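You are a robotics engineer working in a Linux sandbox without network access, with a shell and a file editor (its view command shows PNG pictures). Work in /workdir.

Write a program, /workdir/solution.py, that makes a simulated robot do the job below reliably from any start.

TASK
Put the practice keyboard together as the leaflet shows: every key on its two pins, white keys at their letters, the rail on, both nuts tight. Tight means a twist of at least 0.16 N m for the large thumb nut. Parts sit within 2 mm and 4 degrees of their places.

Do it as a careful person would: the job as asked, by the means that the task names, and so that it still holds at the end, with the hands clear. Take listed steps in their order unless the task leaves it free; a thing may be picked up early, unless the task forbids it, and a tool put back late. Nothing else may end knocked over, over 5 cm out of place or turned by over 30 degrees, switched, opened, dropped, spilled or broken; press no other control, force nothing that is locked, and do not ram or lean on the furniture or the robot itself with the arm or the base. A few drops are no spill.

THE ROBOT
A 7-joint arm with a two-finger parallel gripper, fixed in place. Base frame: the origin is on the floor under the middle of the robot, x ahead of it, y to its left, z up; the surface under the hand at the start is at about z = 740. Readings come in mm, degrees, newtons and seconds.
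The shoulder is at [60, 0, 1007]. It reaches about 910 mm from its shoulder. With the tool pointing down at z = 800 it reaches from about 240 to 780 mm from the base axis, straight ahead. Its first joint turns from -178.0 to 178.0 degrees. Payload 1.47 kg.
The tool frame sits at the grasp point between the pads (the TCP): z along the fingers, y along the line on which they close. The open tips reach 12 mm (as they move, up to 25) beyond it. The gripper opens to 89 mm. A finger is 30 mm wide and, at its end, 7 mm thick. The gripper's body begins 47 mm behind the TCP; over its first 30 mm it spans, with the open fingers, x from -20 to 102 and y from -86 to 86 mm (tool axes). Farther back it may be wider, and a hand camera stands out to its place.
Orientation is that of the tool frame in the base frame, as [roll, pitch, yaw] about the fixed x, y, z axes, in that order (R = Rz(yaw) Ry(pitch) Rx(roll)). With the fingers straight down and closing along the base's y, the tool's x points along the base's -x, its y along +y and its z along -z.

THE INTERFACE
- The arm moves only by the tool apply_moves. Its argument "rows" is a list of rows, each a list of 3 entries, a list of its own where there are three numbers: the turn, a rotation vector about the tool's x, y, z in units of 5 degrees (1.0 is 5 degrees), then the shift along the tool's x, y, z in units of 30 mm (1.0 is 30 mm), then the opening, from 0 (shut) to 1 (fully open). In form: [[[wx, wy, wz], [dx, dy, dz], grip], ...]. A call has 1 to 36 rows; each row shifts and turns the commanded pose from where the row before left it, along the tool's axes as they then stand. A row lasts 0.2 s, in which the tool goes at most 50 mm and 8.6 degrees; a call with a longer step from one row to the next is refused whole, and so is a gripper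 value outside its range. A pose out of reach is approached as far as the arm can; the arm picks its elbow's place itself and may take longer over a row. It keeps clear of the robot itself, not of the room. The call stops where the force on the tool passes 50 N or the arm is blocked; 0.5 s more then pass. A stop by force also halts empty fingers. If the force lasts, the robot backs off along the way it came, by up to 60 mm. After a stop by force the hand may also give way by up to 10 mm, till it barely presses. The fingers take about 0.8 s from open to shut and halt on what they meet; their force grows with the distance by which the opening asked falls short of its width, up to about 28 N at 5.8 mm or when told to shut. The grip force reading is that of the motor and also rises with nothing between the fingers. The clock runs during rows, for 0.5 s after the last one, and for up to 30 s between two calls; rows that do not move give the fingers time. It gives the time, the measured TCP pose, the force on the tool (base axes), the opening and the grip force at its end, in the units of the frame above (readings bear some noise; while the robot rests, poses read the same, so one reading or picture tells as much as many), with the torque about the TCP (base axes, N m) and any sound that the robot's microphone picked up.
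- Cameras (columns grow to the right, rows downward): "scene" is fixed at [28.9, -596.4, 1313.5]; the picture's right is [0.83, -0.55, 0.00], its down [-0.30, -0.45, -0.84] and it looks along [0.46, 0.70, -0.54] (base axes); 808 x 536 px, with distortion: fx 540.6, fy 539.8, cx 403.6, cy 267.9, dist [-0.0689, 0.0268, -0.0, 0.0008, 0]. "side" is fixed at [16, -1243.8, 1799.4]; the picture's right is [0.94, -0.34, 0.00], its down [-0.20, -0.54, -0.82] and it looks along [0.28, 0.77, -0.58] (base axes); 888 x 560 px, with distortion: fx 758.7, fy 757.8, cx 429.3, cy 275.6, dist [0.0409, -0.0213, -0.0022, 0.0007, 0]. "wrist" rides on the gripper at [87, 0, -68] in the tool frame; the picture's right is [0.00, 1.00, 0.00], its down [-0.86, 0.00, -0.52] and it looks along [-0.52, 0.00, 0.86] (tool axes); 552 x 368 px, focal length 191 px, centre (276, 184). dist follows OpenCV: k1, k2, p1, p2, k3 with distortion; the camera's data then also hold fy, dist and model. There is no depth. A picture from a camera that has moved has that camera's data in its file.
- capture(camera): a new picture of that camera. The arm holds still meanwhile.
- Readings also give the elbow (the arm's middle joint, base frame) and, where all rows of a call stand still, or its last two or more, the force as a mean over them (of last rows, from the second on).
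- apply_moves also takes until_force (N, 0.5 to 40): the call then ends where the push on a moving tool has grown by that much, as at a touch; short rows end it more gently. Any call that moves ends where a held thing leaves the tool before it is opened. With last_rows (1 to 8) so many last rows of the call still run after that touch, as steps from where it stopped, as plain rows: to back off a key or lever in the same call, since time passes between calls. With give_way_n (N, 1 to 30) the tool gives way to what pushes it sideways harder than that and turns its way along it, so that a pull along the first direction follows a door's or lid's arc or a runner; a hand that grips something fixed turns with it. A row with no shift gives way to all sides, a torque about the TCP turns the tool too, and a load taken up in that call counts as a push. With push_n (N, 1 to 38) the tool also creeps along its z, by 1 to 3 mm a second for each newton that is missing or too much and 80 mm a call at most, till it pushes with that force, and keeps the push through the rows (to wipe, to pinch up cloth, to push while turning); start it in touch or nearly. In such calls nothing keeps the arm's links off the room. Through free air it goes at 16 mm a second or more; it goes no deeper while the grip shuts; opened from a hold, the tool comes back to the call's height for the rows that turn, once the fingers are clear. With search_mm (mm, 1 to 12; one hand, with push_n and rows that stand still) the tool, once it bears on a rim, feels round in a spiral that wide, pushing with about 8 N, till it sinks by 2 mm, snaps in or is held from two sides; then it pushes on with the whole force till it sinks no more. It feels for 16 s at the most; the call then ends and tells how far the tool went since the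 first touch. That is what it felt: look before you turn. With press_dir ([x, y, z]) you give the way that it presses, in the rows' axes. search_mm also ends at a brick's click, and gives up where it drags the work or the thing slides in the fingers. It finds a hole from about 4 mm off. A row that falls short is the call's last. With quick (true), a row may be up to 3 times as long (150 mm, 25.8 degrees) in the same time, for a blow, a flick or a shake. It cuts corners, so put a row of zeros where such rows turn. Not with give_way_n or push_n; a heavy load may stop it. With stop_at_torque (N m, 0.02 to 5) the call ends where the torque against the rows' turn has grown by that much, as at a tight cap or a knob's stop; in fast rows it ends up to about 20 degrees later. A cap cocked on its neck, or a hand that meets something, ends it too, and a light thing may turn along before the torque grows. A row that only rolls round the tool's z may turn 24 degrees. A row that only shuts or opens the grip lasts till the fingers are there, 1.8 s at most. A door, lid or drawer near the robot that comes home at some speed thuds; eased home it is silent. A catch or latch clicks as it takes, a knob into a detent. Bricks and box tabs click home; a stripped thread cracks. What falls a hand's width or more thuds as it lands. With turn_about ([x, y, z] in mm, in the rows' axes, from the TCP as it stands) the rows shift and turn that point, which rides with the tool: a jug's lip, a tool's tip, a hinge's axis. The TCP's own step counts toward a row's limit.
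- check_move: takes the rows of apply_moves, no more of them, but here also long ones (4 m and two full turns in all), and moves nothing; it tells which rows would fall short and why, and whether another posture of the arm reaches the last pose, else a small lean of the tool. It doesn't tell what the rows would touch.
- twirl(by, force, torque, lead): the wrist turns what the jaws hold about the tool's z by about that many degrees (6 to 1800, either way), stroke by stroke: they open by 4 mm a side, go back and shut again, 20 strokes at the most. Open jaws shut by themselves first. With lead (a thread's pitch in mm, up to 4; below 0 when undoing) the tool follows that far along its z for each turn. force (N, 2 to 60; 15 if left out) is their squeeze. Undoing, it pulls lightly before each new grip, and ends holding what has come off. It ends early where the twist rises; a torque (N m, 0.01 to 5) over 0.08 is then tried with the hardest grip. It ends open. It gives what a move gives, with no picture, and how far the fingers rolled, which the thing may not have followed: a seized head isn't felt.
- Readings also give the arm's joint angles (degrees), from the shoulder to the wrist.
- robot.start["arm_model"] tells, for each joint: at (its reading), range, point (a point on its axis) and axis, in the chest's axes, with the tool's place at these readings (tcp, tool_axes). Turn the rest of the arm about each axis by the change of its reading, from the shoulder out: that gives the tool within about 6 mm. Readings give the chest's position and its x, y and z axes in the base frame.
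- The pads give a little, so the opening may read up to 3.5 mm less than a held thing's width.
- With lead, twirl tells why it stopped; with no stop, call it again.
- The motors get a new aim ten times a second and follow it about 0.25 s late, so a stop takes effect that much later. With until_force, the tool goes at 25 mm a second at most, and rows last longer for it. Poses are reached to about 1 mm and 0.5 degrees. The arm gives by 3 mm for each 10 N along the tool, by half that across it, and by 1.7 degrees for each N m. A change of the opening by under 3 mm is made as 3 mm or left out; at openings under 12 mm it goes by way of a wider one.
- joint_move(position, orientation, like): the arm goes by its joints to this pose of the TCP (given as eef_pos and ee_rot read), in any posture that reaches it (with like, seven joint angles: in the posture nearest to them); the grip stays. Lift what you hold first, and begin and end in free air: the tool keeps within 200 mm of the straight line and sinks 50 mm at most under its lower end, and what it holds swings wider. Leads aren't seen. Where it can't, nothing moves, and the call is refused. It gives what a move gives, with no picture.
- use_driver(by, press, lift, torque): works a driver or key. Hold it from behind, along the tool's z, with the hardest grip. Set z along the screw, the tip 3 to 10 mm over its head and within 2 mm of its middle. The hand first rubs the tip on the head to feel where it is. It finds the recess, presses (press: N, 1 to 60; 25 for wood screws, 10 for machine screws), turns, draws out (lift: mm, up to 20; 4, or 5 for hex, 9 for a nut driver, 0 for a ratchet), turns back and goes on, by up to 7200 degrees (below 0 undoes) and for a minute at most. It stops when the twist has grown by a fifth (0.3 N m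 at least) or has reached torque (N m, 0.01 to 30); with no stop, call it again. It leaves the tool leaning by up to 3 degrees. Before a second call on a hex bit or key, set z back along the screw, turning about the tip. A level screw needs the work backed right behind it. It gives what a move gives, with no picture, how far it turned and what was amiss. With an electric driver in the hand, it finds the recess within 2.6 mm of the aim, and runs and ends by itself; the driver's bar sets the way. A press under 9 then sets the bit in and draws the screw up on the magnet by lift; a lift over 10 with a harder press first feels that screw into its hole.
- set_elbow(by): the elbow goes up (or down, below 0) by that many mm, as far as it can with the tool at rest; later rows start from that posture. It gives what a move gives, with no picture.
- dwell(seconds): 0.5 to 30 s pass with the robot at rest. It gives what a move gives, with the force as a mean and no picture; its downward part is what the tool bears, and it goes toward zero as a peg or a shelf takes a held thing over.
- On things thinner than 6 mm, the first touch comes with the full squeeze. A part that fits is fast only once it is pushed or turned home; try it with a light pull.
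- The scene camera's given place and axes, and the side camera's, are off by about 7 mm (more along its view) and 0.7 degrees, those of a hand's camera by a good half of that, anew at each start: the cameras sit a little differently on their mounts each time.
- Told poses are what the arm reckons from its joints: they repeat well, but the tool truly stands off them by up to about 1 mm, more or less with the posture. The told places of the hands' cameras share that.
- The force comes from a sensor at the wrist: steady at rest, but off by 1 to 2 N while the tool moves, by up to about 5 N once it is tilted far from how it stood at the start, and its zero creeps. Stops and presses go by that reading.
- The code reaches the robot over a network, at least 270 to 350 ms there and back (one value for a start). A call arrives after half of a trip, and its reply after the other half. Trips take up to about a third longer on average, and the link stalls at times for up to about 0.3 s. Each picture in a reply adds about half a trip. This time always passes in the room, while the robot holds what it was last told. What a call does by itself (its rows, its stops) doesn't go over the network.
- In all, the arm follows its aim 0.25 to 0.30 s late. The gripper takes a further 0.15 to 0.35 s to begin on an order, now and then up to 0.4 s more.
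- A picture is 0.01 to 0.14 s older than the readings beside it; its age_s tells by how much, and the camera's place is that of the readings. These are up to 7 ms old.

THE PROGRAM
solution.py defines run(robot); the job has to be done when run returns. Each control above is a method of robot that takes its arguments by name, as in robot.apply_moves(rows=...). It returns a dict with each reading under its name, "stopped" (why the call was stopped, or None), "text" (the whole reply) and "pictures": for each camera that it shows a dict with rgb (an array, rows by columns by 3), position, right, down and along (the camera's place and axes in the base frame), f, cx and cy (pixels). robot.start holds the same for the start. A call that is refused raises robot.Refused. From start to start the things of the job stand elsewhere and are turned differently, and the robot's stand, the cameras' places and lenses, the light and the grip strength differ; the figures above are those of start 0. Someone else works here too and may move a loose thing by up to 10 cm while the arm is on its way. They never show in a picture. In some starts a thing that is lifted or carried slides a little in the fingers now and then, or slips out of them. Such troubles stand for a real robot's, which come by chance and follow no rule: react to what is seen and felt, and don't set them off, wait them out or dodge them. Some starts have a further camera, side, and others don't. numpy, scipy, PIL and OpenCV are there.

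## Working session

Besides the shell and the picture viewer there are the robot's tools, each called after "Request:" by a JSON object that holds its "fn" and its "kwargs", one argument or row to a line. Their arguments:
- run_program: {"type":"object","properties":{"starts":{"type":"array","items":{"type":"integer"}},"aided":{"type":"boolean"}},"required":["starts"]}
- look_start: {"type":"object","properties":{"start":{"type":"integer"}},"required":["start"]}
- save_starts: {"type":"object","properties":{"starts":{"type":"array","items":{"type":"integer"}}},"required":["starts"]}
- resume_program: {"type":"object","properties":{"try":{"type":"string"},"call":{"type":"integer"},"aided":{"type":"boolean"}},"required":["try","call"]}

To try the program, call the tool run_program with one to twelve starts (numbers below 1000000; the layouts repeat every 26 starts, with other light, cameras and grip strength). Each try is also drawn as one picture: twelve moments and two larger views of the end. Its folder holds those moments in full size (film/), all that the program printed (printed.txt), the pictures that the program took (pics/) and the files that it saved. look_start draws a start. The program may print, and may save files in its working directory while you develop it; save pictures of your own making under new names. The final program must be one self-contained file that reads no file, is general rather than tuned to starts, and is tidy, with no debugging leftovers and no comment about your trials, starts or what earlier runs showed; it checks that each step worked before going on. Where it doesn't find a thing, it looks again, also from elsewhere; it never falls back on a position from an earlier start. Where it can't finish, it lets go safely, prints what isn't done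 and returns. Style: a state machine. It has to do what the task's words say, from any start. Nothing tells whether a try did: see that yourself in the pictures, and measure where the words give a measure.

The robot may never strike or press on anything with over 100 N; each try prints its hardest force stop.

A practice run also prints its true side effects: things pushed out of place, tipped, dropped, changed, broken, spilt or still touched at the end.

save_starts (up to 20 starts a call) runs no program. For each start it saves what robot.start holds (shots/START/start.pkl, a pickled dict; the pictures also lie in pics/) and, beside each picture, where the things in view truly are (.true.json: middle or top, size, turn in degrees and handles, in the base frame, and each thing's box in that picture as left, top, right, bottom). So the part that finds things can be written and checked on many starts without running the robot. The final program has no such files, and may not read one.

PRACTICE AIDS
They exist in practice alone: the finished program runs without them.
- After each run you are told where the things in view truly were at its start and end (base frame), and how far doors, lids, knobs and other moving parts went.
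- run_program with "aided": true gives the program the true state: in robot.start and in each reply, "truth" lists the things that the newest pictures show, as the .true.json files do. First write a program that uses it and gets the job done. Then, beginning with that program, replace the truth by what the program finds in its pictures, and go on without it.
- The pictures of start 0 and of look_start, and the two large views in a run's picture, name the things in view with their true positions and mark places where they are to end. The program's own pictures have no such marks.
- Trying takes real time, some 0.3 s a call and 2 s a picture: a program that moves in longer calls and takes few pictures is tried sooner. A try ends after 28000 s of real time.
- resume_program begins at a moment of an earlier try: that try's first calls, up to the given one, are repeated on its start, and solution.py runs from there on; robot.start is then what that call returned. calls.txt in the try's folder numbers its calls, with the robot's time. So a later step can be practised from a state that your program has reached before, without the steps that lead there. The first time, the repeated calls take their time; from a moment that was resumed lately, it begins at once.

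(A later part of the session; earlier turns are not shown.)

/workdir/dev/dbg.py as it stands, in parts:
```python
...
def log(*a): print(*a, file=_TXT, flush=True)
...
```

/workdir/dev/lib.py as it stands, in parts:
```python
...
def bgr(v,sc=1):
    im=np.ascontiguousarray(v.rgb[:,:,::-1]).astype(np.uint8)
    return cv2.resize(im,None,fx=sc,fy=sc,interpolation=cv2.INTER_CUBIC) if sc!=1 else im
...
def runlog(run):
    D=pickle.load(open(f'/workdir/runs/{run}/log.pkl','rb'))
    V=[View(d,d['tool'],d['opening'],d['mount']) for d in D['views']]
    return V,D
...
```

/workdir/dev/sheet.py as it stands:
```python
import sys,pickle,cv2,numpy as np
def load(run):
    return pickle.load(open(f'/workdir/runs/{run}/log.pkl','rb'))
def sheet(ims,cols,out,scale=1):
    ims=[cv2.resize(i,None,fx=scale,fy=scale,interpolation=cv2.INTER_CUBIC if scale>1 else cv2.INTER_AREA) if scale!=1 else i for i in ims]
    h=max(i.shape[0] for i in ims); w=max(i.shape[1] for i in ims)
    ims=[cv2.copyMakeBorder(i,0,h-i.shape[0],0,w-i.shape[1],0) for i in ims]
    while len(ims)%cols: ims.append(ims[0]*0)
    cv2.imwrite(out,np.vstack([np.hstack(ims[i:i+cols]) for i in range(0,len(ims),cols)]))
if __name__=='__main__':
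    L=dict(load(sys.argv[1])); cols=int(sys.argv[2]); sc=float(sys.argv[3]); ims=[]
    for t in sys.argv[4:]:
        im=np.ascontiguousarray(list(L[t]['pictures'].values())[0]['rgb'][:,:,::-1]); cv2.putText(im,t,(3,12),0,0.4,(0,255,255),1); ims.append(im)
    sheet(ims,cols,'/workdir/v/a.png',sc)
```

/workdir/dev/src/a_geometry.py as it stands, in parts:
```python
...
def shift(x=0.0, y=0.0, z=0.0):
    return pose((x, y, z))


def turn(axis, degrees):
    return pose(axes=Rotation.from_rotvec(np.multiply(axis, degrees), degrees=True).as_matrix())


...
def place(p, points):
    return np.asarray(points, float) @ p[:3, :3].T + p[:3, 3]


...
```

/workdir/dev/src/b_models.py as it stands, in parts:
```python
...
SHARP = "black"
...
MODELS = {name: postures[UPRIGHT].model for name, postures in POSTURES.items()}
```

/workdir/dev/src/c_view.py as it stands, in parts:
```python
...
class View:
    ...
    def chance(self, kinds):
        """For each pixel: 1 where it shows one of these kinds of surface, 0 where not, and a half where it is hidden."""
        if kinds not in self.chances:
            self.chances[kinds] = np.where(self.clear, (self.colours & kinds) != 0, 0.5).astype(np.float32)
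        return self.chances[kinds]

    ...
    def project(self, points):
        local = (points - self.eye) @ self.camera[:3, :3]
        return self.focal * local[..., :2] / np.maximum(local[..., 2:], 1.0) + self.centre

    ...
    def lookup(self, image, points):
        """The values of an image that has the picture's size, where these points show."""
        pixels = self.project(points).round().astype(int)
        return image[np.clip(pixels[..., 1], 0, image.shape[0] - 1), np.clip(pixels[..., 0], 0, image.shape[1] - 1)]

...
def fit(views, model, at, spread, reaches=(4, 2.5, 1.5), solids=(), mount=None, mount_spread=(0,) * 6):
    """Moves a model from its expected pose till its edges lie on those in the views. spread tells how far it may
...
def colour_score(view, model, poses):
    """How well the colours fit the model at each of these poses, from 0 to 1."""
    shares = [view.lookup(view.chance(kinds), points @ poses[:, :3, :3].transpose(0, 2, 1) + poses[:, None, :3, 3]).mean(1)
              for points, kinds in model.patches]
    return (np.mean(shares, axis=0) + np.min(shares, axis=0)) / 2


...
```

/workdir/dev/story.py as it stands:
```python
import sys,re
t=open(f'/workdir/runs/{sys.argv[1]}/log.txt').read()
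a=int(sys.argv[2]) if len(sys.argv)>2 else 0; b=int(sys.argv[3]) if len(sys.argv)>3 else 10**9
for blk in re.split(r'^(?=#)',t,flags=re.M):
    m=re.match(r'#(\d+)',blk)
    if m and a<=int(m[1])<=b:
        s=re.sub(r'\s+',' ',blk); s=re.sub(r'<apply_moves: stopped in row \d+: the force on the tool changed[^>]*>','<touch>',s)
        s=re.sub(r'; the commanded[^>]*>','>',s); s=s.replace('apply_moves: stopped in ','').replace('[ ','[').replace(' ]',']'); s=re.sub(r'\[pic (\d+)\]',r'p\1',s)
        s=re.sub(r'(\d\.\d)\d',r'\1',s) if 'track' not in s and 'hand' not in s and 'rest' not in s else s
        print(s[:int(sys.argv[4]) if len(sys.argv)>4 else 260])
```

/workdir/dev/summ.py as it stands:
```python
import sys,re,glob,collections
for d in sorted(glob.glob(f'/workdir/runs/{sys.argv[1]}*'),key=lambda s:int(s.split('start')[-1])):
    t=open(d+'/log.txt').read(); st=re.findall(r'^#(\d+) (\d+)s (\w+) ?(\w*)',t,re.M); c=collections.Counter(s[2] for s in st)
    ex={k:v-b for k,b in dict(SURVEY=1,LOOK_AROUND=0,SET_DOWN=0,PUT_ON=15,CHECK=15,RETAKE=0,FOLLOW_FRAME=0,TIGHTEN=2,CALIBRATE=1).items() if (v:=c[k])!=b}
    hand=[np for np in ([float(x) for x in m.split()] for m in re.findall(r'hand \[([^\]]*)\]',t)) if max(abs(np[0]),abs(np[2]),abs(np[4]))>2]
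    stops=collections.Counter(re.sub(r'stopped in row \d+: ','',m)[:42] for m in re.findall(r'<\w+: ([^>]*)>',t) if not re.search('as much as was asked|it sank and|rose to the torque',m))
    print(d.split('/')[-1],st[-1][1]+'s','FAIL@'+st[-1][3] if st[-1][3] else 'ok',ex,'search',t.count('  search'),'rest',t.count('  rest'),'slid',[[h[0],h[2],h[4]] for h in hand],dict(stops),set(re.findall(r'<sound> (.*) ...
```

```bash
cd /workdir/dev; python summ.py 032 | cut -c1-330; echo; python story.py 032_start25 295 999 260; echo; python story.py 032_start15 318 999 260 | head -30
```

```text
032_start0 935s ok {'LOOK_AROUND': 2, 'SET_DOWN': 1} search 2 rest 15 slid [] {} 
032_start10 975s ok {'LOOK_AROUND': 1, 'SET_DOWN': 3} search 0 rest 16 slid [] {} 
032_start15 1042s FAIL@nut {'SURVEY': 4, 'LOOK_AROUND': 1, 'SET_DOWN': 2, 'RETAKE': 1} search 3 rest 16 slid [[-0.74, -2.07, 1.96]] {'the held thing left the tool; the commande': 1} 
032_start17 384s FAIL@D {'SURVEY': 4, 'LOOK_AROUND': 1, 'PUT_ON': -9, 'CHECK': -9, 'TIGHTEN': -2} search 0 rest 6 slid [] {} 
032_start18 925s ok {'LOOK_AROUND': 2} search 2 rest 15 slid [] {'the held thing left the tool; the commande': 1} {"['heard: thud']"}
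032_start19 922s ok {'LOOK_AROUND': 1, 'SET_DOWN': 1} search 2 rest 15 slid [] {'the held thing left the tool; the commande': 1} 
032_start20 1001s FAIL@nut {'SURVEY': 1, 'LOOK_AROUND': 1, 'SET_DOWN': 2, 'PUT_ON': 10, 'RETAKE': 2} search 11 rest 17 slid [[-1.06, -1.18, 3.31], [-0.96, -2.59, 2.16]] {} 
032_start21 877s FAIL@nut {'LOOK_AROUND': 2, 'SET_DOWN': 1, 'PUT_ON': 11, 'CHECK': -1, 'TIGHTEN': -1} search 13 rest 14 slid [[-0.42, -3.31, 1.78]] {'the held thing left the tool; the commande': 2} {"['heard: thud']"}
032_start22 363s FAIL@black {'SURVEY': 4, 'LOOK_AROUND': 4, 'PUT_ON': -11, 'CHECK': -11, 'TIGHTEN': -2} search 0 rest 4 slid [] {} 
032_start23 1074s ok {'LOOK_AROUND': 2, 'SET_DOWN': 4, 'CHECK': 1, 'RETAKE': 1, 'TIGHTEN': 1} search 1 rest 17 slid [[-0.95, -3.51, 2.23]] {'the held thing left the tool; the commande': 1} 
032_start24 941s ok {'SET_DOWN': 2} search 1 rest 15 slid [] {} 
032_start25 956s ok {'SET_DOWN': 1, 'CHECK': 2, 'RETAKE': 2, 'TIGHTEN': 2} search 0 rest 19 slid [] {} 

#298 886s TIGHTEN nut <twirl: the twist at the wrist rose to the torque asked for> twirl 10.0 2 839.8 36.7 twirl 90.0 2 840.0 35.6 
#301 908s CHECK nut p72 frame [0. 0.51 0.36 -0.15 -0.09 0.07] 0.89 0.85 975 rest [0.1 0.74 -0.06 -0.32 0.27 0.] [0.14 0.73 -0.06] 0.92 0.86 23 p73 frame [0.01 -0.1 0.59 -0.15 -0.1 -0.05] 0.9 0.89 1120 rest [0.2 0.6 0.02 -0.25 0.58 0.] [0.23 0.59 0.02] 1.0 1.0 
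#307 916s RETAKE nut grip 24.5 22.1 [-0.1 0.1 0.1] 
#311 927s TIGHTEN nut <twirl: the twist at the wrist rose to the torque asked for> twirl 10.0 2 839.3 36.4 <twirl: the twist at the wrist rose to the torque asked for> twirl 0.0 2 839.5 35.6 
#314 952s CHECK nut p74 frame [-0.35 -0.23 0.92 -0.11 0.04 0.15] 0.93 0.9 1156 rest [-0.25 0.08 1.12 -0.08 0.18 0.] [-0.25 0.09 1.12] 1.0 1.0 38 
#317 956s CHOOSE 
#317 956s RETREAT 
#317 956s SET_DOWN 

#323 931s RETAKE nut <row 2: the held thing left the tool> grip 0.0 18.0 [0.2 0. 0.9] 
#328 941s LOOK_AROUND nut p76 
#332 948s CHOOSE nut 
#332 948s SURVEY nut p77 p78 p79 p80 p81 leaflet [238. 84. 10.] 
#347 978s CHOOSE nut 
#347 978s SURVEY nut p82 p83 p84 p85 p86 leaflet [238. 84. 10.] 
#362 1010s CHOOSE nut 
#362 1010s SURVEY nut p87 p88 p89 p90 p91 leaflet [238. 84. 10.] 
#377 1042s CHOOSE nut 
#377 1042s SURVEY nut 
#377 1042s RETREAT nut 
```

```bash
cd /workdir/dev; python story.py 032_start20 290 999 240 | head -24; echo; python story.py 032_start21 295 999 240 | head -16
```

```text
#292 564s TIGHTEN nut twirl 1050.0 7 837.9 35.6 twirl 900.0 6 835.7 35.6 <twirl: the twist at the wrist rose to the torque asked for> twirl 205.0 4 835.6 35.6 twirl 90.0 2 835.6 35.6 
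#297 731s CHECK nut p73 frame [0.41 0. 0.74 0.11 0.01 -0.02] 0.89 0.78 996 rest [-0.12 1.79 -2.25 -0.36 0.77 0.] [-1.37 1.16 -2.24] 1.0 1.0 22 p74 frame [0.2 0.15 0.65 0.11 -0.09 0.03] 0.94 0.87 1147 rest [-0.13 1.05 -1.92 -0.31 0.46 0.] [-
#303 738s RETAKE nut grip 24.5 20.2 [0. 0.4 0.8] 
#307 750s TIGHTEN nut <twirl: the twist at the wrist rose to the torque asked for> twirl 457.0 6 838.9 36.4 <twirl: the twist at the wrist rose to the torque asked for> twirl 52.0 3 839.0 36.0 
#310 823s CHECK nut p75 frame [-0.27 -0.04 0.57 0.13 -0.05 -0.03] 0.92 0.8 1069 rest [0.2 1.55 -2.2 -0.43 0.58 -0.] [-0.97 1.23 -2.2] 1.0 1.0 21 p76 frame [0.18 0.09 0.63 0.13 -0.13 0.] 0.94 0.88 1205 rest [-0. 0.87 -1.51 -0.24 0.36 0.] [-0
#316 830s RETAKE nut grip 0.0 14.2 [0.4 0.3 4.1] 
#321 844s LOOK_AROUND nut p77 nut[126, -255, -46]3.3 
#325 849s CHOOSE nut grasp 0.0 0 [-0. 0. -28.4 0. 0. -15.] [126.3 -254.5 -45.7] 
#325 849s APPROACH nut p78 confirm 0:100/100/39 1:60/57/11 2:53/80/1 2:62/75/4 [1.3 0.9 0.] 39 
#328 856s PICK nut down True [-0.24 0.18 -0.1 -0. 0. 0.] 32.4 p79 track [0.08 -0.26 -0.] 1.0 1.0 38 grip 24.8 19.7 [0.6 0.5 0.5] 
#333 864s CARRY nut brought True 24.8 [0.6 0.2 0.2] [-12. 96.3 86.2] 
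#334 870s ALIGN nut p80 hand [-0.38 -0.12 -0.25 -0.01 0.29 -0.] 1.0 1.0 32 frame [-0.55 -0.32 1.08 0.05 0.17 -0.01] 0.88 0.83 1114 
#335 870s PUT_ON nut over [-0.2 0.4 12.3 0.0 0.0 0.0] <touch> insert [-0.4 -0.2 5.5 0.0 0.0 0.0] [0.4 0.1 1.2] [-0.0, 0.1, 0.0] 24.8 search [0.3 -1.3 4.7 0.0 -0.0 -64.2] [0.1 -1.4 4.] [-0.1, 0.1, 0.0] 23.2 
#339 877s CARRY nut brought True 23.2 [0.6 0.5 0.3] [-11.3 95.9 85.5] 
#340 882s ALIGN nut p81 hand [-1.23 -0.05 0.31 -0.03 0.45 0.] 1.0 1.0 30 frame [0.08 0.11 1.09 0.07 0.19 -0.01] 0.87 0.83 1104 
#341 882s PUT_ON nut over [0. 0.3 11.9 -0.0 -0.2 0.2] <touch> insert [0.3 0.3 5.0 -0.0 -0.2 0.1] [0.4 0.6 0.2] [-0.0, 0.0, 0.0] 23.2 search [0.4 0.3 5.0 0.1 0.0 -64.0] [0.4 0.3 3.4] [-0.1, 0.0, 0.0] 23.2 
#345 889s CARRY nut brought True 23.2 [0.7 0.5 0.4] [-11.3 96.1 85.3] 
#346 894s ALIGN nut p82 hand [-0.09 0.01 -0.06 -0.06 0.09 0.] 1.0 1.0 30 frame [0.13 -0.15 0.96 0.05 0.2 -0.02] 0.86 0.79 1088 
#347 894s PUT_ON nut over [-0.6 -0.1 12.1 -0.1 0.2 -0.2] <touch> insert [-0.0 0.1 5.1 -0.1 0.2 -0.3] [0.7 0.7 0.3] [-0.0, 0.1, 0.0] 23.2 search [0.5 0.0 4.9 -0.0 -0.0 -63.8] [-0.1 2.1 2.9] [-0.0, 0.1, 0.0] 23.2 
#351 901s CARRY nut brought True 23.2 [0.6 0.6 0.1] [-11.3 95.7 85.1] 
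#352 906s ALIGN nut p83 hand [0.1 0.01 0.32 -0.02 0.77 0.] 1.0 1.0 30 frame [-0.05 -0.05 1. 0.08 0.17 0.02] 0.87 0.8 1099 
#353 906s PUT_ON nut over [0.1 -0.5 11.7 -0.1 -0.0 -0.1] <touch> insert [-0.4 -0.4 5.1 -0.2 -0.0 -0.1] [0.5 0.4 1.] [-0.0, 0.1, 0.0] 23.2 search [0.0 -0.6 5.1 0.0 -0.2 -64.1] [-1. -0.9 4.8] [-0.1, 0.1, 0.0] 23.2 
#357 913s CARRY nut brought True 23.2 [0.7 0.6 0.2] [-11.8 95.4 85.6] 
#358 918s ALIGN nut p84 hand [-0.02 -0.01 0.08 -0.01 0.47 0.] 1.0 1.0 30 frame [-0.25 0.11 1.17 0.1 0.18 0.01] 0.88 0.82 1120 

#296 712s CHECK nut p72 frame [0.17 -0.29 1.07 -0. 0.12 -0.06] 0.88 0.79 1001 rest [0.33 -0.01 0.87 -0.06 0.85 -0.] [0.33 -0.03 0.87] 1.0 1.0 37 
#299 716s CHOOSE nut grasp 0.0 0 [0. 0. -28.4 0. -0. 15.] [201.1 -260.4 2.7] 
#299 716s APPROACH nut p73 confirm 0:95/90/35 1:62/57/13 2:62/75/4 2:50/75/0 [1.4 0.3 0.] 37 
#302 722s PICK nut down True [0.35 0.01 -0.4 -0. -0.1 -0.1] 32.3 p74 track [-0.37 -0.19 0.] 1.0 1.0 39 grip 23.2 27.8 [-0.2 -0.2 0.] 
#307 729s CARRY nut brought True 23.2 [-0.3 -0.2 -0.5] [-11.3 -96.1 86.9] 
#308 734s ALIGN nut p75 hand [-0.78 0.08 -0.47 0.04 -0.01 -0.] 1.0 1.0 29 frame [0.4 0.01 0.76 -0.11 0.16 0.05] 0.87 0.81 1141 
#309 734s PUT_ON nut over [0.0 0.0 12.0 0.2 -0.0 -0.1] <touch> insert [0.6 -0.0 5.5 0.2 -0.0 -0.1] [-0.4 -0.1 0.5] [0.0, 0.0, 0.0] 23.2 search [0.1 1.1 4.3 -0.1 0.1 -64.0] [-0.3 -0.1 -0.5] [0.0, -0.0, 0.0] 23.2 
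#313 742s CARRY nut brought True 23.2 [-0.2 -0.1 -0.4] [-12.2 -96.1 86.2] 
#314 746s ALIGN nut p76 hand [-0.29 0.09 -0.13 0.02 0.42 0.] 1.0 1.0 29 frame [-0.07 -0.06 0.64 -0.11 0.14 -0.] 0.86 0.79 1126 
#315 746s PUT_ON nut over [-0.2 -0.7 11.9 -0.2 0.0 -0.1] <touch> insert [-0.2 -0.3 5.3 -0.2 0.1 -0.1] [-0.6 -0.2 -0.3] [0.0, 0.0, 0.0] 23.2 search [-0.0 0.7 2.5 -0.2 -0.1 -64.1] [-2.2 2.3 0.3] [0.0, 0.0, 0.0] 23.2 
#319 754s CARRY nut brought True 23.2 [-0.1 -0.1 -0.5] [-11.1 -96.1 86.7] 
#320 758s ALIGN nut p77 hand [-0.1 -0.05 0.07 0.07 0.4 -0.] 1.0 1.0 29 frame [0.26 0.05 0.86 -0.1 0.17 -0.] 0.87 0.81 1142 
#321 758s PUT_ON nut over [-0.0 -0.2 12.1 -0.0 0.1 -0.0] <touch> insert [0.1 -0.0 5.2 -0.0 0.2 -0.0] [-0.1 -0.1 0.1] [0.0, 0.0, 0.0] 23.2 search [0.8 -0.4 5.3 -0.0 -0.0 -64.2] [-0.1 -0.4 3.5] [0.0, -0.0, 0.0] 23.2 
#325 766s CARRY nut brought True 23.2 [-0.2 -0.1 -0.4] [-11.1 -96.1 84.7] 
#326 770s ALIGN nut p78 hand [-0.1 0.06 0.05 0.05 0.43 0.] 1.0 1.0 29 frame [0.1 0.11 0.69 -0.09 0.16 0.02] 0.87 0.8 1127 
#327 770s PUT_ON nut over [-0.3 0.6 11.6 0.0 0.3 -0.0] <touch> insert [0.5 0.1 5.2 0.0 0.3 -0.0] [-0.4 -0.1 0.2] [0.0, 0.0, 0.0] 23.2 search [0.5 0.1 5.2 -0.2 0.1 -64.] [-2.2 -0.5 4.7] [0.0, 0.0, 0.0] 23.2 
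```

```bash
cd /workdir/dev; cat > nuts.py <<'E'
import sys,re,glob
for d in sorted(sum((glob.glob(f'/workdir/runs/{a}*') for a in sys.argv[1:]),[])):
    t=open(d+'/log.txt').read(); i=t.find('CHOOSE nut')
    if i<0: continue
    o=[]
    for l in t[i:].split('\n'):
        n=[float(x) for x in re.findall(r'-?\d+\.?\d*',l)]
        if l.startswith('  grip'): o.append(f'\n    G{n[0]}/{n[1]:.0f}')
        elif l.startswith('  insert'): o.append(f'i{n[2]:.1f}')
        elif l.startswith('  search'): o.append(f's{n[2]:.1f};')
        elif l.startswith('  twirl'): o.append(f't{n[0]:.0f}/{n[1]:.0f}')
        elif 'rose to' in l: o.append('R')
        elif l.startswith('  rest'): o.append(f'z{n[2]:.1f}({n[-3]:.1f},{n[-1]:.0f})')
        elif 'left the tool' in l: o.append('LEFT')
        elif 'RETAKE' in l or 'SET_DOWN' in l: o.append(l.split()[2])
    print(d.split('/')[-1],*o)
E
python nuts.py 032; python nuts.py 016 017 | tr -d '\n' | sed 's/t[0-9]*\/[0-9]* //g; s/  */ /g; s/ *01[67]_/\n/g' | cut -c1-170
```

```text
032_start0 
    G24.8/28 i4.3 s-1.0; t1000/7 t890/6 R t237/4 R t7/2 z2.3(0.9,35) 
    G24.0/28 i-0.1 t1040/7 t900/6 R t244/4 R t0/2 z0.2(0.8,22)
032_start10 
    G24.0/27 i0.1 t1030/7 t900/6 R t246/5 R t1/2 z-1.6(0.8,21) z-0.8(1.0,37) 
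    G23.2/28 SET_DOWN 
    G24.8/28 i-0.6 t1050/7 t900/6 R t246/4 R t1/2 z0.7(1.0,37)
032_start15 
    G23.2/24 i4.5 s-0.5; t980/6 t900/6 R t246/4 R t0/2 z0.0(1.0,38) 
    G23.2/24 SET_DOWN 
    G24.9/24 i5.8 s-0.0; t1010/7 t900/6 R t220/4 t90/3 z0.8(1.0,38) z2.0(0.9,33) RETAKE LEFT 
    G0.0/18
032_start18 
    G23.2/24 i4.3 s-0.8; t1020/7 t900/6 R t213/4 R t1/2 z0.1(1.0,37) 
    G24.0/24 i0.4 t1080/7 t890/6 R t220/4 R t0/2 z1.2(1.0,37)
032_start19 
    G24.4/28 i-0.5 t1040/7 t1080/7 R t54/2 R t1/2 z0.8(1.0,38) 
    G23.2/28 SET_DOWN 
    G23.2/28 i5.3 s-0.4; t1000/7 t900/6 R t271/4 R t1/2 z0.2(1.0,37)
032_start20 
    G23.2/20 i-0.4 t1050/7 t900/6 R t205/4 t90/2 z-2.2(1.0,22) z-1.9(1.0,24) RETAKE 
    G24.5/20 R t457/6 R t52/3 z-2.2(1.0,21) z-1.5(1.0,21) RETAKE 
    G0.0/14 
    G24.8/20 i5.5 s4.8; i5.0 s5.0; i5.2 s5.0; i5.2 s5.2; i4.7 s4.7; i5.3 s5.2; i5.2 s5.2; i5.3 s5.3; i4.7 s4.7; i5.3 s5.2; i5.3 s5.2; SET_DOWN
032_start21 
    G24.4/28 i5.0 s-0.6; t960/6 t1080/7 R t62/3 R t0/2 z0.9(1.0,37) 
    G23.2/28 i5.5 s4.3; i5.4 s2.6; i5.3 s5.4; i5.2 s5.2; i5.2 s5.4; i5.0 s4.9; i4.7 s4.8; i4.4 s4.5; i5.0 s5.0; i4.2 s4.1; i4.6 s4.7; i4.3 s4.2; SET_DOWN
032_start23 
    G23.3/24 i0.4 t1050/7 t890/6 R t244/4 t90/2 z2.3(0.9,35) z2.8(0.9,35) RETAKE 
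    G24.5/24 R t10/2 R t1/2 z1.4(1.0,37) 
    G24.7/24 SET_DOWN 
    G23.3/24 i5.2 s0.1; t1010/7 t900/6 R t227/4 R t33/2 z3.0(1.0,37)
032_start24 
    G25.0/29 i5.6 s-0.1; t970/6 t900/6 R t272/4 R t0/2 z2.9(1.0,37) 
    G25.0/28 i-0.5 t1050/7 t900/6 R t221/4 R t0/2 z2.0(1.0,37)
032_start25 
    G23.9/22 i-0.5 t1020/7 t900/6 R t246/4 R t1/2 z-0.9(1.0,38) 
    G23.2/22 i0.1 t1060/7 t900/6 R t220/4 t90/3 z2.7(0.9,35) z3.7(1.0,36) RETAKE 
    G24.5/22 R t10/2 t90/2 z-0.1(0.9,23) z0.0(1.0,25) RETAKE 
    G24.5/22 R t10/2 R t0/2 z1.1(1.0,38) SET_DOWN

start13 G24.8/28 i-0.2 R z0.7(1.0,38) G24.8/28 i4.0 s-0.6; R z-0.1(1.0,37)
start16 G23.2/23 i5.0 s-0.3; R z0.5(1.0,38) G23.2/23 i4.8 s-0.2; R z-1.1(1.0,36)
start11 G24.8/21 i0.2 R z0.8(1.0,39) G24.8/21 SET_DOWN G24.8/21 i4.6 s-2.1; LEFT
start12 G24.7/26 i0.5 R z0.1(1.0,39) G24.7/26 LEFT
start14 G24.7/28 i-0.2 R z1.2(1.0,37) G24.7/28 i-0.7 R z3.0(1.0,39)
start5 G23.2/28 SET_DOWN G24.8/28 i2.6 s-0.8; R z0.6(1.0,38) G0.0/22
start6 G23.2/28 i0.4 R z2.6(1.0,37) G24.8/28 SET_DOWN G23.2/28 i4.8 s0.9; R z1.7(1.0,37)
start7 G23.2/25 i6.0 s-0.1; R z-0.2(1.0,38) G24.4/24 i-0.2 R z-2.3(1.0,23)
start8 G23.1/23 i5.5 s0.1; R z0.1(1.0,37) G23.1/23 i5.2 s-0.1; R z-0.1(1.0,38)
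start9 G23.1/26 i4.3 s-0.7; R z0.3(1.0,38) G23.7/26 SET_DOWN G23.1/26 LEFT G23.1/26 i-0.3 R z0.2(1.0,39)
```

```bash
cd /workdir/dev; python story.py 032_start17 125 999 330 | head -14; echo; python story.py 032_start22 95 999 250 | head -24; python -c "
from lib import *
V,D=runlog('032_start21'); print([t for t in D['views'][76]['truth'] if 'nut' in t['name'] or 'frame' in t['name']])"
```

```text
#126 246s CHECK C p34 frame [-0.08 0.12 0.51 0.07 -0.15 -0.] 0.94 0.87 580 rest [0.22 0.09 0.07 0.29 0.74 0.06] [0.23 -0. 1.35] 0.95 0.84 146 
#129 250s CHOOSE D grasp 21 0 [-12.4 5.2 -35.3 11.7 29.8 -3.1] [161.7 485.1 -20.6] 
#129 250s APPROACH D p35 confirm 0:95/100/114 [1.3 0.7 0.0] 120 
#133 258s PICK D down True [-0.36 -0.24 -0.06 0.17 0.11 0.03] 19.1 p36 track [0. 0. 0.] 0.0 0.0 0 
#137 263s LOOK_AROUND D p37 F[-42, -360, -6]3.3 rail[189, 311, 100]3.3 nut[184, -105, -4]3.3 nut[212, -251, -4]3.3 A[-20, -228, -4]3.3 B[-6, 247, 1]3.3 G[-1, 159, -7]3.3 E[-19, 313, -1]3.3 D[230, 560, -19]3.0 
#141 270s CHOOSE D 
#141 270s SURVEY D p38 p39 p40 p41 p42 leaflet [262. -1. -7.] F[-42, -360, -6]3.3 rail[189, 311, 100]3.3 nut[184, -105, -4]3.3 nut[212, -251, -4]3.3 A[-20, -228, -4]3.3 B[-6, 247, 1]3.3 G[-1, 159, -7]3.3 E[-19, 313, -1]3.3 D[230, 560, -19]3.0 
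#156 308s CHOOSE D 
#156 308s SURVEY D p43 p44 p45 p46 p47 leaflet [262. -1. -7.] F[-42, -360, -6]3.3 rail[189, 311, 100]3.3 nut[184, -105, -4]3.3 nut[212, -251, -4]3.3 A[-20, -228, -4]3.3 B[-6, 247, 1]3.3 G[-1, 159, -7]3.3 D[229, 559, -19]3.3 E[-20, 313, -1]3.3 
#171 347s CHOOSE D 
#171 347s SURVEY D p48 p49 p50 p51 p52 leaflet [262. -1. -7.] F[-42, -360, -6]3.3 rail[189, 311, 100]3.3 nut[184, -105, -4]3.3 nut[212, -251, -4]3.3 A[-20, -228, -4]3.3 B[-6, 247, 1]3.3 G[-1, 159, -7]3.3 D[229, 559, -19]3.3 E[-20, 313, -1]3.3 
#186 384s CHOOSE D 
#186 384s SURVEY D 
#186 384s RETREAT D 

#95 198s CHOOSE black grasp 21 0 [12.4 5.2 -35.3 11.7 -29.8 3.1] [-0.2 -133.8 1.6] 
#95 198s APPROACH black p27 confirm 0:98/100/90 [0.1 0.0 0.3] 92 
#99 204s LOOK_AROUND black p28 F[-18, -344, -3]3.3 nut[196, -208, -45]3.3 nut[187, -261, -45]3.3 C[-52, -246, -3]3.3 G[-71, 149, 0]3.3 B[-28, 253, -1]3.3 A[-24, -183, 0]3.3 E[-40, 331, 0]3.3 D[18, 469, -16]3.3 rail[143, 284, 86]3.2 
#103 211s CHOOSE black 
#103 211s SURVEY black p29 p30 p31 p32 p33 leaflet [201. 87. -7.] F[-18, -344, -3]3.3 nut[196, -208, -45]3.3 nut[187, -261, -45]3.3 C[-52, -246, -3]3.3 G[-71, 149, 0]3.3 B[-28, 253, -1]3.3 A[-24, -183, 0]3.3 black[1, -133, 2]3.3 E[-40, 331, 0]3.3 D[1
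#118 248s CHOOSE black grasp 21 0 [12.4 5.2 -35.3 11.7 -29.8 3.1] [0.5 -133.5 1.9] 
#118 248s APPROACH black p34 confirm 0:98/100/90 [-0.8 -0.4 0.0] 92 
#121 255s LOOK_AROUND black p35 F[-18, -344, -3]3.3 nut[196, -208, -45]3.3 nut[187, -261, -45]3.3 C[-52, -246, -3]3.3 G[-71, 149, 0]3.3 B[-28, 253, -1]3.3 A[-24, -183, 0]3.3 E[-40, 331, 0]3.3 D[18, 469, -16]3.3 rail[143, 284, 86]3.2 
#125 261s CHOOSE black 
#125 261s SURVEY black p36 p37 p38 p39 p40 leaflet [201. 87. -7.] F[-18, -344, -3]3.3 nut[196, -208, -45]3.3 nut[187, -261, -45]3.3 C[-52, -246, -3]3.3 G[-71, 149, 0]3.3 B[-28, 253, -1]3.3 A[-24, -183, 0]3.3 rail[144, 283, 86]3.3 E[-40, 331, 0]3.3 D[
#140 300s CHOOSE black grasp 21 0 [12.4 5.2 -35.3 11.7 -29.8 3.1] [0.1 -133.9 2.0] 
#140 300s APPROACH black p41 confirm 0:96/100/86 [-0.3 -0.0 -0.0] 90 
#143 306s LOOK_AROUND black p42 F[-18, -344, -3]3.3 nut[196, -208, -45]3.3 nut[187, -261, -45]3.3 C[-52, -246, -3]3.3 G[-71, 149, 0]3.3 B[-28, 253, -1]3.3 A[-24, -183, 0]3.3 rail[144, 283, 86]3.3 E[-40, 331, 0]3.3 D[18, 469, -16]3.3 
#147 313s CHOOSE black 
#147 313s SURVEY black p43 p44 p45 p46 p47 leaflet [201. 87. -7.] F[-18, -344, -3]3.3 nut[196, -208, -45]3.3 nut[187, -261, -45]3.3 C[-52, -246, -3]3.3 G[-71, 149, 0]3.3 B[-28, 253, -1]3.3 A[-24, -183, 0]3.3 black[1, -133, 2]3.3 rail[144, 283, 86]3.3
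#162 350s CHOOSE black grasp 21 0 [12.4 5.2 -35.3 11.7 -29.8 3.1] [0.6 -133.4 1.7] 
#162 350s APPROACH black p48 confirm 0:97/100/88 [-0.8 -0.5 0.2] 91 
#165 356s LOOK_AROUND black p49 F[-18, -344, -3]3.3 nut[196, -208, -45]3.3 nut[187, -261, -45]3.3 C[-52, -246, -3]3.3 G[-71, 149, 0]3.3 B[-28, 253, -1]3.3 A[-24, -183, 0]3.3 rail[144, 283, 86]3.3 E[-40, 331, 0]3.3 D[18, 469, -16]3.3 
#169 363s CHOOSE black 
#169 363s SURVEY black 
#169 363s RETREAT black 
[{'name': 'key frame', 'centre': [470.0, 128.0, 779.0], 'size': [216.0, 296.0, 78.0], 'yaw': -93.0, 'tilt': 0, 'foot_top_z': [740.0, 817.0]}, {'name': 'large thumb nut', 'centre': [464.0, 224.0, 811.0], 'size': [25.0, 25.0, 12.0], 'yaw': -138.0, 'tilt': 0, 'foot_top_z': [805.0, 817.0]}, {'name': 'large thumb nut', 'centre': [455.0, 32.0, 833.0], 'size': [25.0, 25.0, 12.0], 'yaw': -161.0, 'tilt': 0, 'foot_top_z': [827.0, 839.0]}]
```

```bash
cd /workdir/dev; cat > z4.py <<'E'
from lib import *
V,D=runlog('032_start22'); v=V[27]; at=D['frame']@shift(-0.1,-133.8)@turn(Z,1.9); M=MODELS[SHARP]
at=fit([v],M,at,(4,4,0,0,0,3),(8,5,3,1.5)).at
print([round(float(v.lookup(v.chance(k),place(at,p)).mean()),2) for p,k in M.patches], colour_score(v,M,at[None]))
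im=bgr(v,2)
for p,k in M.patches:
    for q,c in zip(v.project(place(at,p)),v.lookup(v.chance(k),place(at,p))): cv2.circle(im,tuple(map(int,q*2+.5)),2,(0,255,0) if c==1 else (0,0,255) if c==0 else (0,255,255),-1)
W,_=runlog('032_start21')
sheet([im,bgr(W[77],2)],2,'/workdir/v/a.png')
E
python z4.py; sed -n '/^#309 /,$p' ../runs/032_start21/log.txt | grep -E "insert|search" | cut -c1-90 | awk 'NR%2{a=$0;next}{print a,$0}' | sed 's/  */ /g' | cut -c1-200
```

```text
[1.0, 0.5, 1.0, 0.0, 0.0] [0.25]
 insert [ 0.65 -0.02 5.52 0.27 -0.02 -0.16] [-0.4 -0.1 0.5] [0.01, 0.0, 0.0] 23.2 search [ 0.11 1.14 4.32 -0.15 0.17 -64.06] [-0.3 -0.1 -0.5] [0.01, -0.03, 0.01] 
 insert [-0.21 -0.36 5.38 -0.21 0.11 -0.17] [-0.6 -0.2 -0.3] [0.04, 0.02, 0.0] 23.2 search [ -0.04 0.79 2.57 -0.2 -0.14 -64.17] [-2.2 2.3 0.3] [0.05, 0.04, 0.0] 23
 insert [ 0.18 -0.01 5.27 -0.05 0.2 -0.05] [-0.1 -0.1 0.1] [0.01, 0.02, 0.0] 23.2 search [ 0.82 -0.47 5.36 -0.03 -0.02 -64.25] [-0.1 -0.4 3.5] [0.04, -0.03, 0.0] 2
 insert [ 0.55 0.1 5.25 0.09 0.33 -0.09] [-0.4 -0.1 0.2] [0.01, 0.02, 0.0] 23.2 search [ 0.55 0.16 5.24 -0.25 0.14 -64. ] [-2.2 -0.5 4.7] [0.03, 0.03, 0.01] 2
 insert [ 0.03 0.11 5.24 -0.15 -0.08 0.01] [-0.5 -0.2 0.5] [0.04, -0.02, -0.01] 23.2 search [ 0.72 -0.39 5.44 0.15 -0.11 -64.18] [-0.8 -1.1 2.7] [-0.02, -0.02, 0.01]
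 insert [-0.03 0.3 5. 0.05 0.02 -0.25] [-0.6 -0.2 0.6] [0.02, -0.02, 0.02] 23.2 search [ -0.2 0.24 4.89 0.26 -0.34 -64.04] [-0.9 -0.4 3.2] [0.04, -0.04, 0.01] 
 insert [-0.1 -0.06 4.66 -0.16 0.19 0.03] [-0.4 0. 0.5] [0.02, 0.0, 0.01] 23.2 search [ 0.43 -0.46 4.75 -0.02 -0.21 -63.86] [-1.3 -0.3 2.5] [0.03, 0.0, 0.01] 23
 insert [0.2 0.03 4.41 0.13 0.13 0.12] [-0.6 0. 0.5] [0.01, 0.0, 0.0] 23.2 search [ 0.81 0.15 4.5 0.18 -0.05 -63.88] [-1. 0.6 3.1] [0.06, -0.03, 0.01] 
 insert [-0.21 -0.08 4.98 0.1 0.02 -0.02] [-0.4 -0.1 0.3] [0.02, -0.03, 0.02] 23.2 search [ 0.23 -0.17 4.98 0.05 -0.14 -64.32] [-1.3 -0.5 4.1] [0.01, 0.0, 0.01] 23
 insert [-0.85 -0.32 4.19 0.08 0.21 -0.15] [-1.1 0.1 0.2] [0.02, -0.01, 0.01] 23.2 search [ -0.04 1.43 4.09 0.28 0.09 -64.05] [-1.8 4. 3.1] [0.18, -0.01, 0.01] 
 insert [ 0.14 -0.06 4.62 0.04 0.25 -0.21] [-0.4 -0.2 -0.1] [0.01, -0.06, 0.01] 23.2 search [ 1.02 0.46 4.71 -0.1 -0.35 -64.01] [-1.2 -1.5 3.9] [-0.03, 0.0, 0.02] 2
 insert [-0.06 0.02 4.35 -0. 0.02 -0.02] [-0.7 -0.2 0.3] [0.02, -0.03, 0.0] 23.2 search [ 0.5 -0.05 4.24 0.04 -0.2 -64.01] [-1.8 0.7 3.8] [0.01, -0.01, 0.02] 
```

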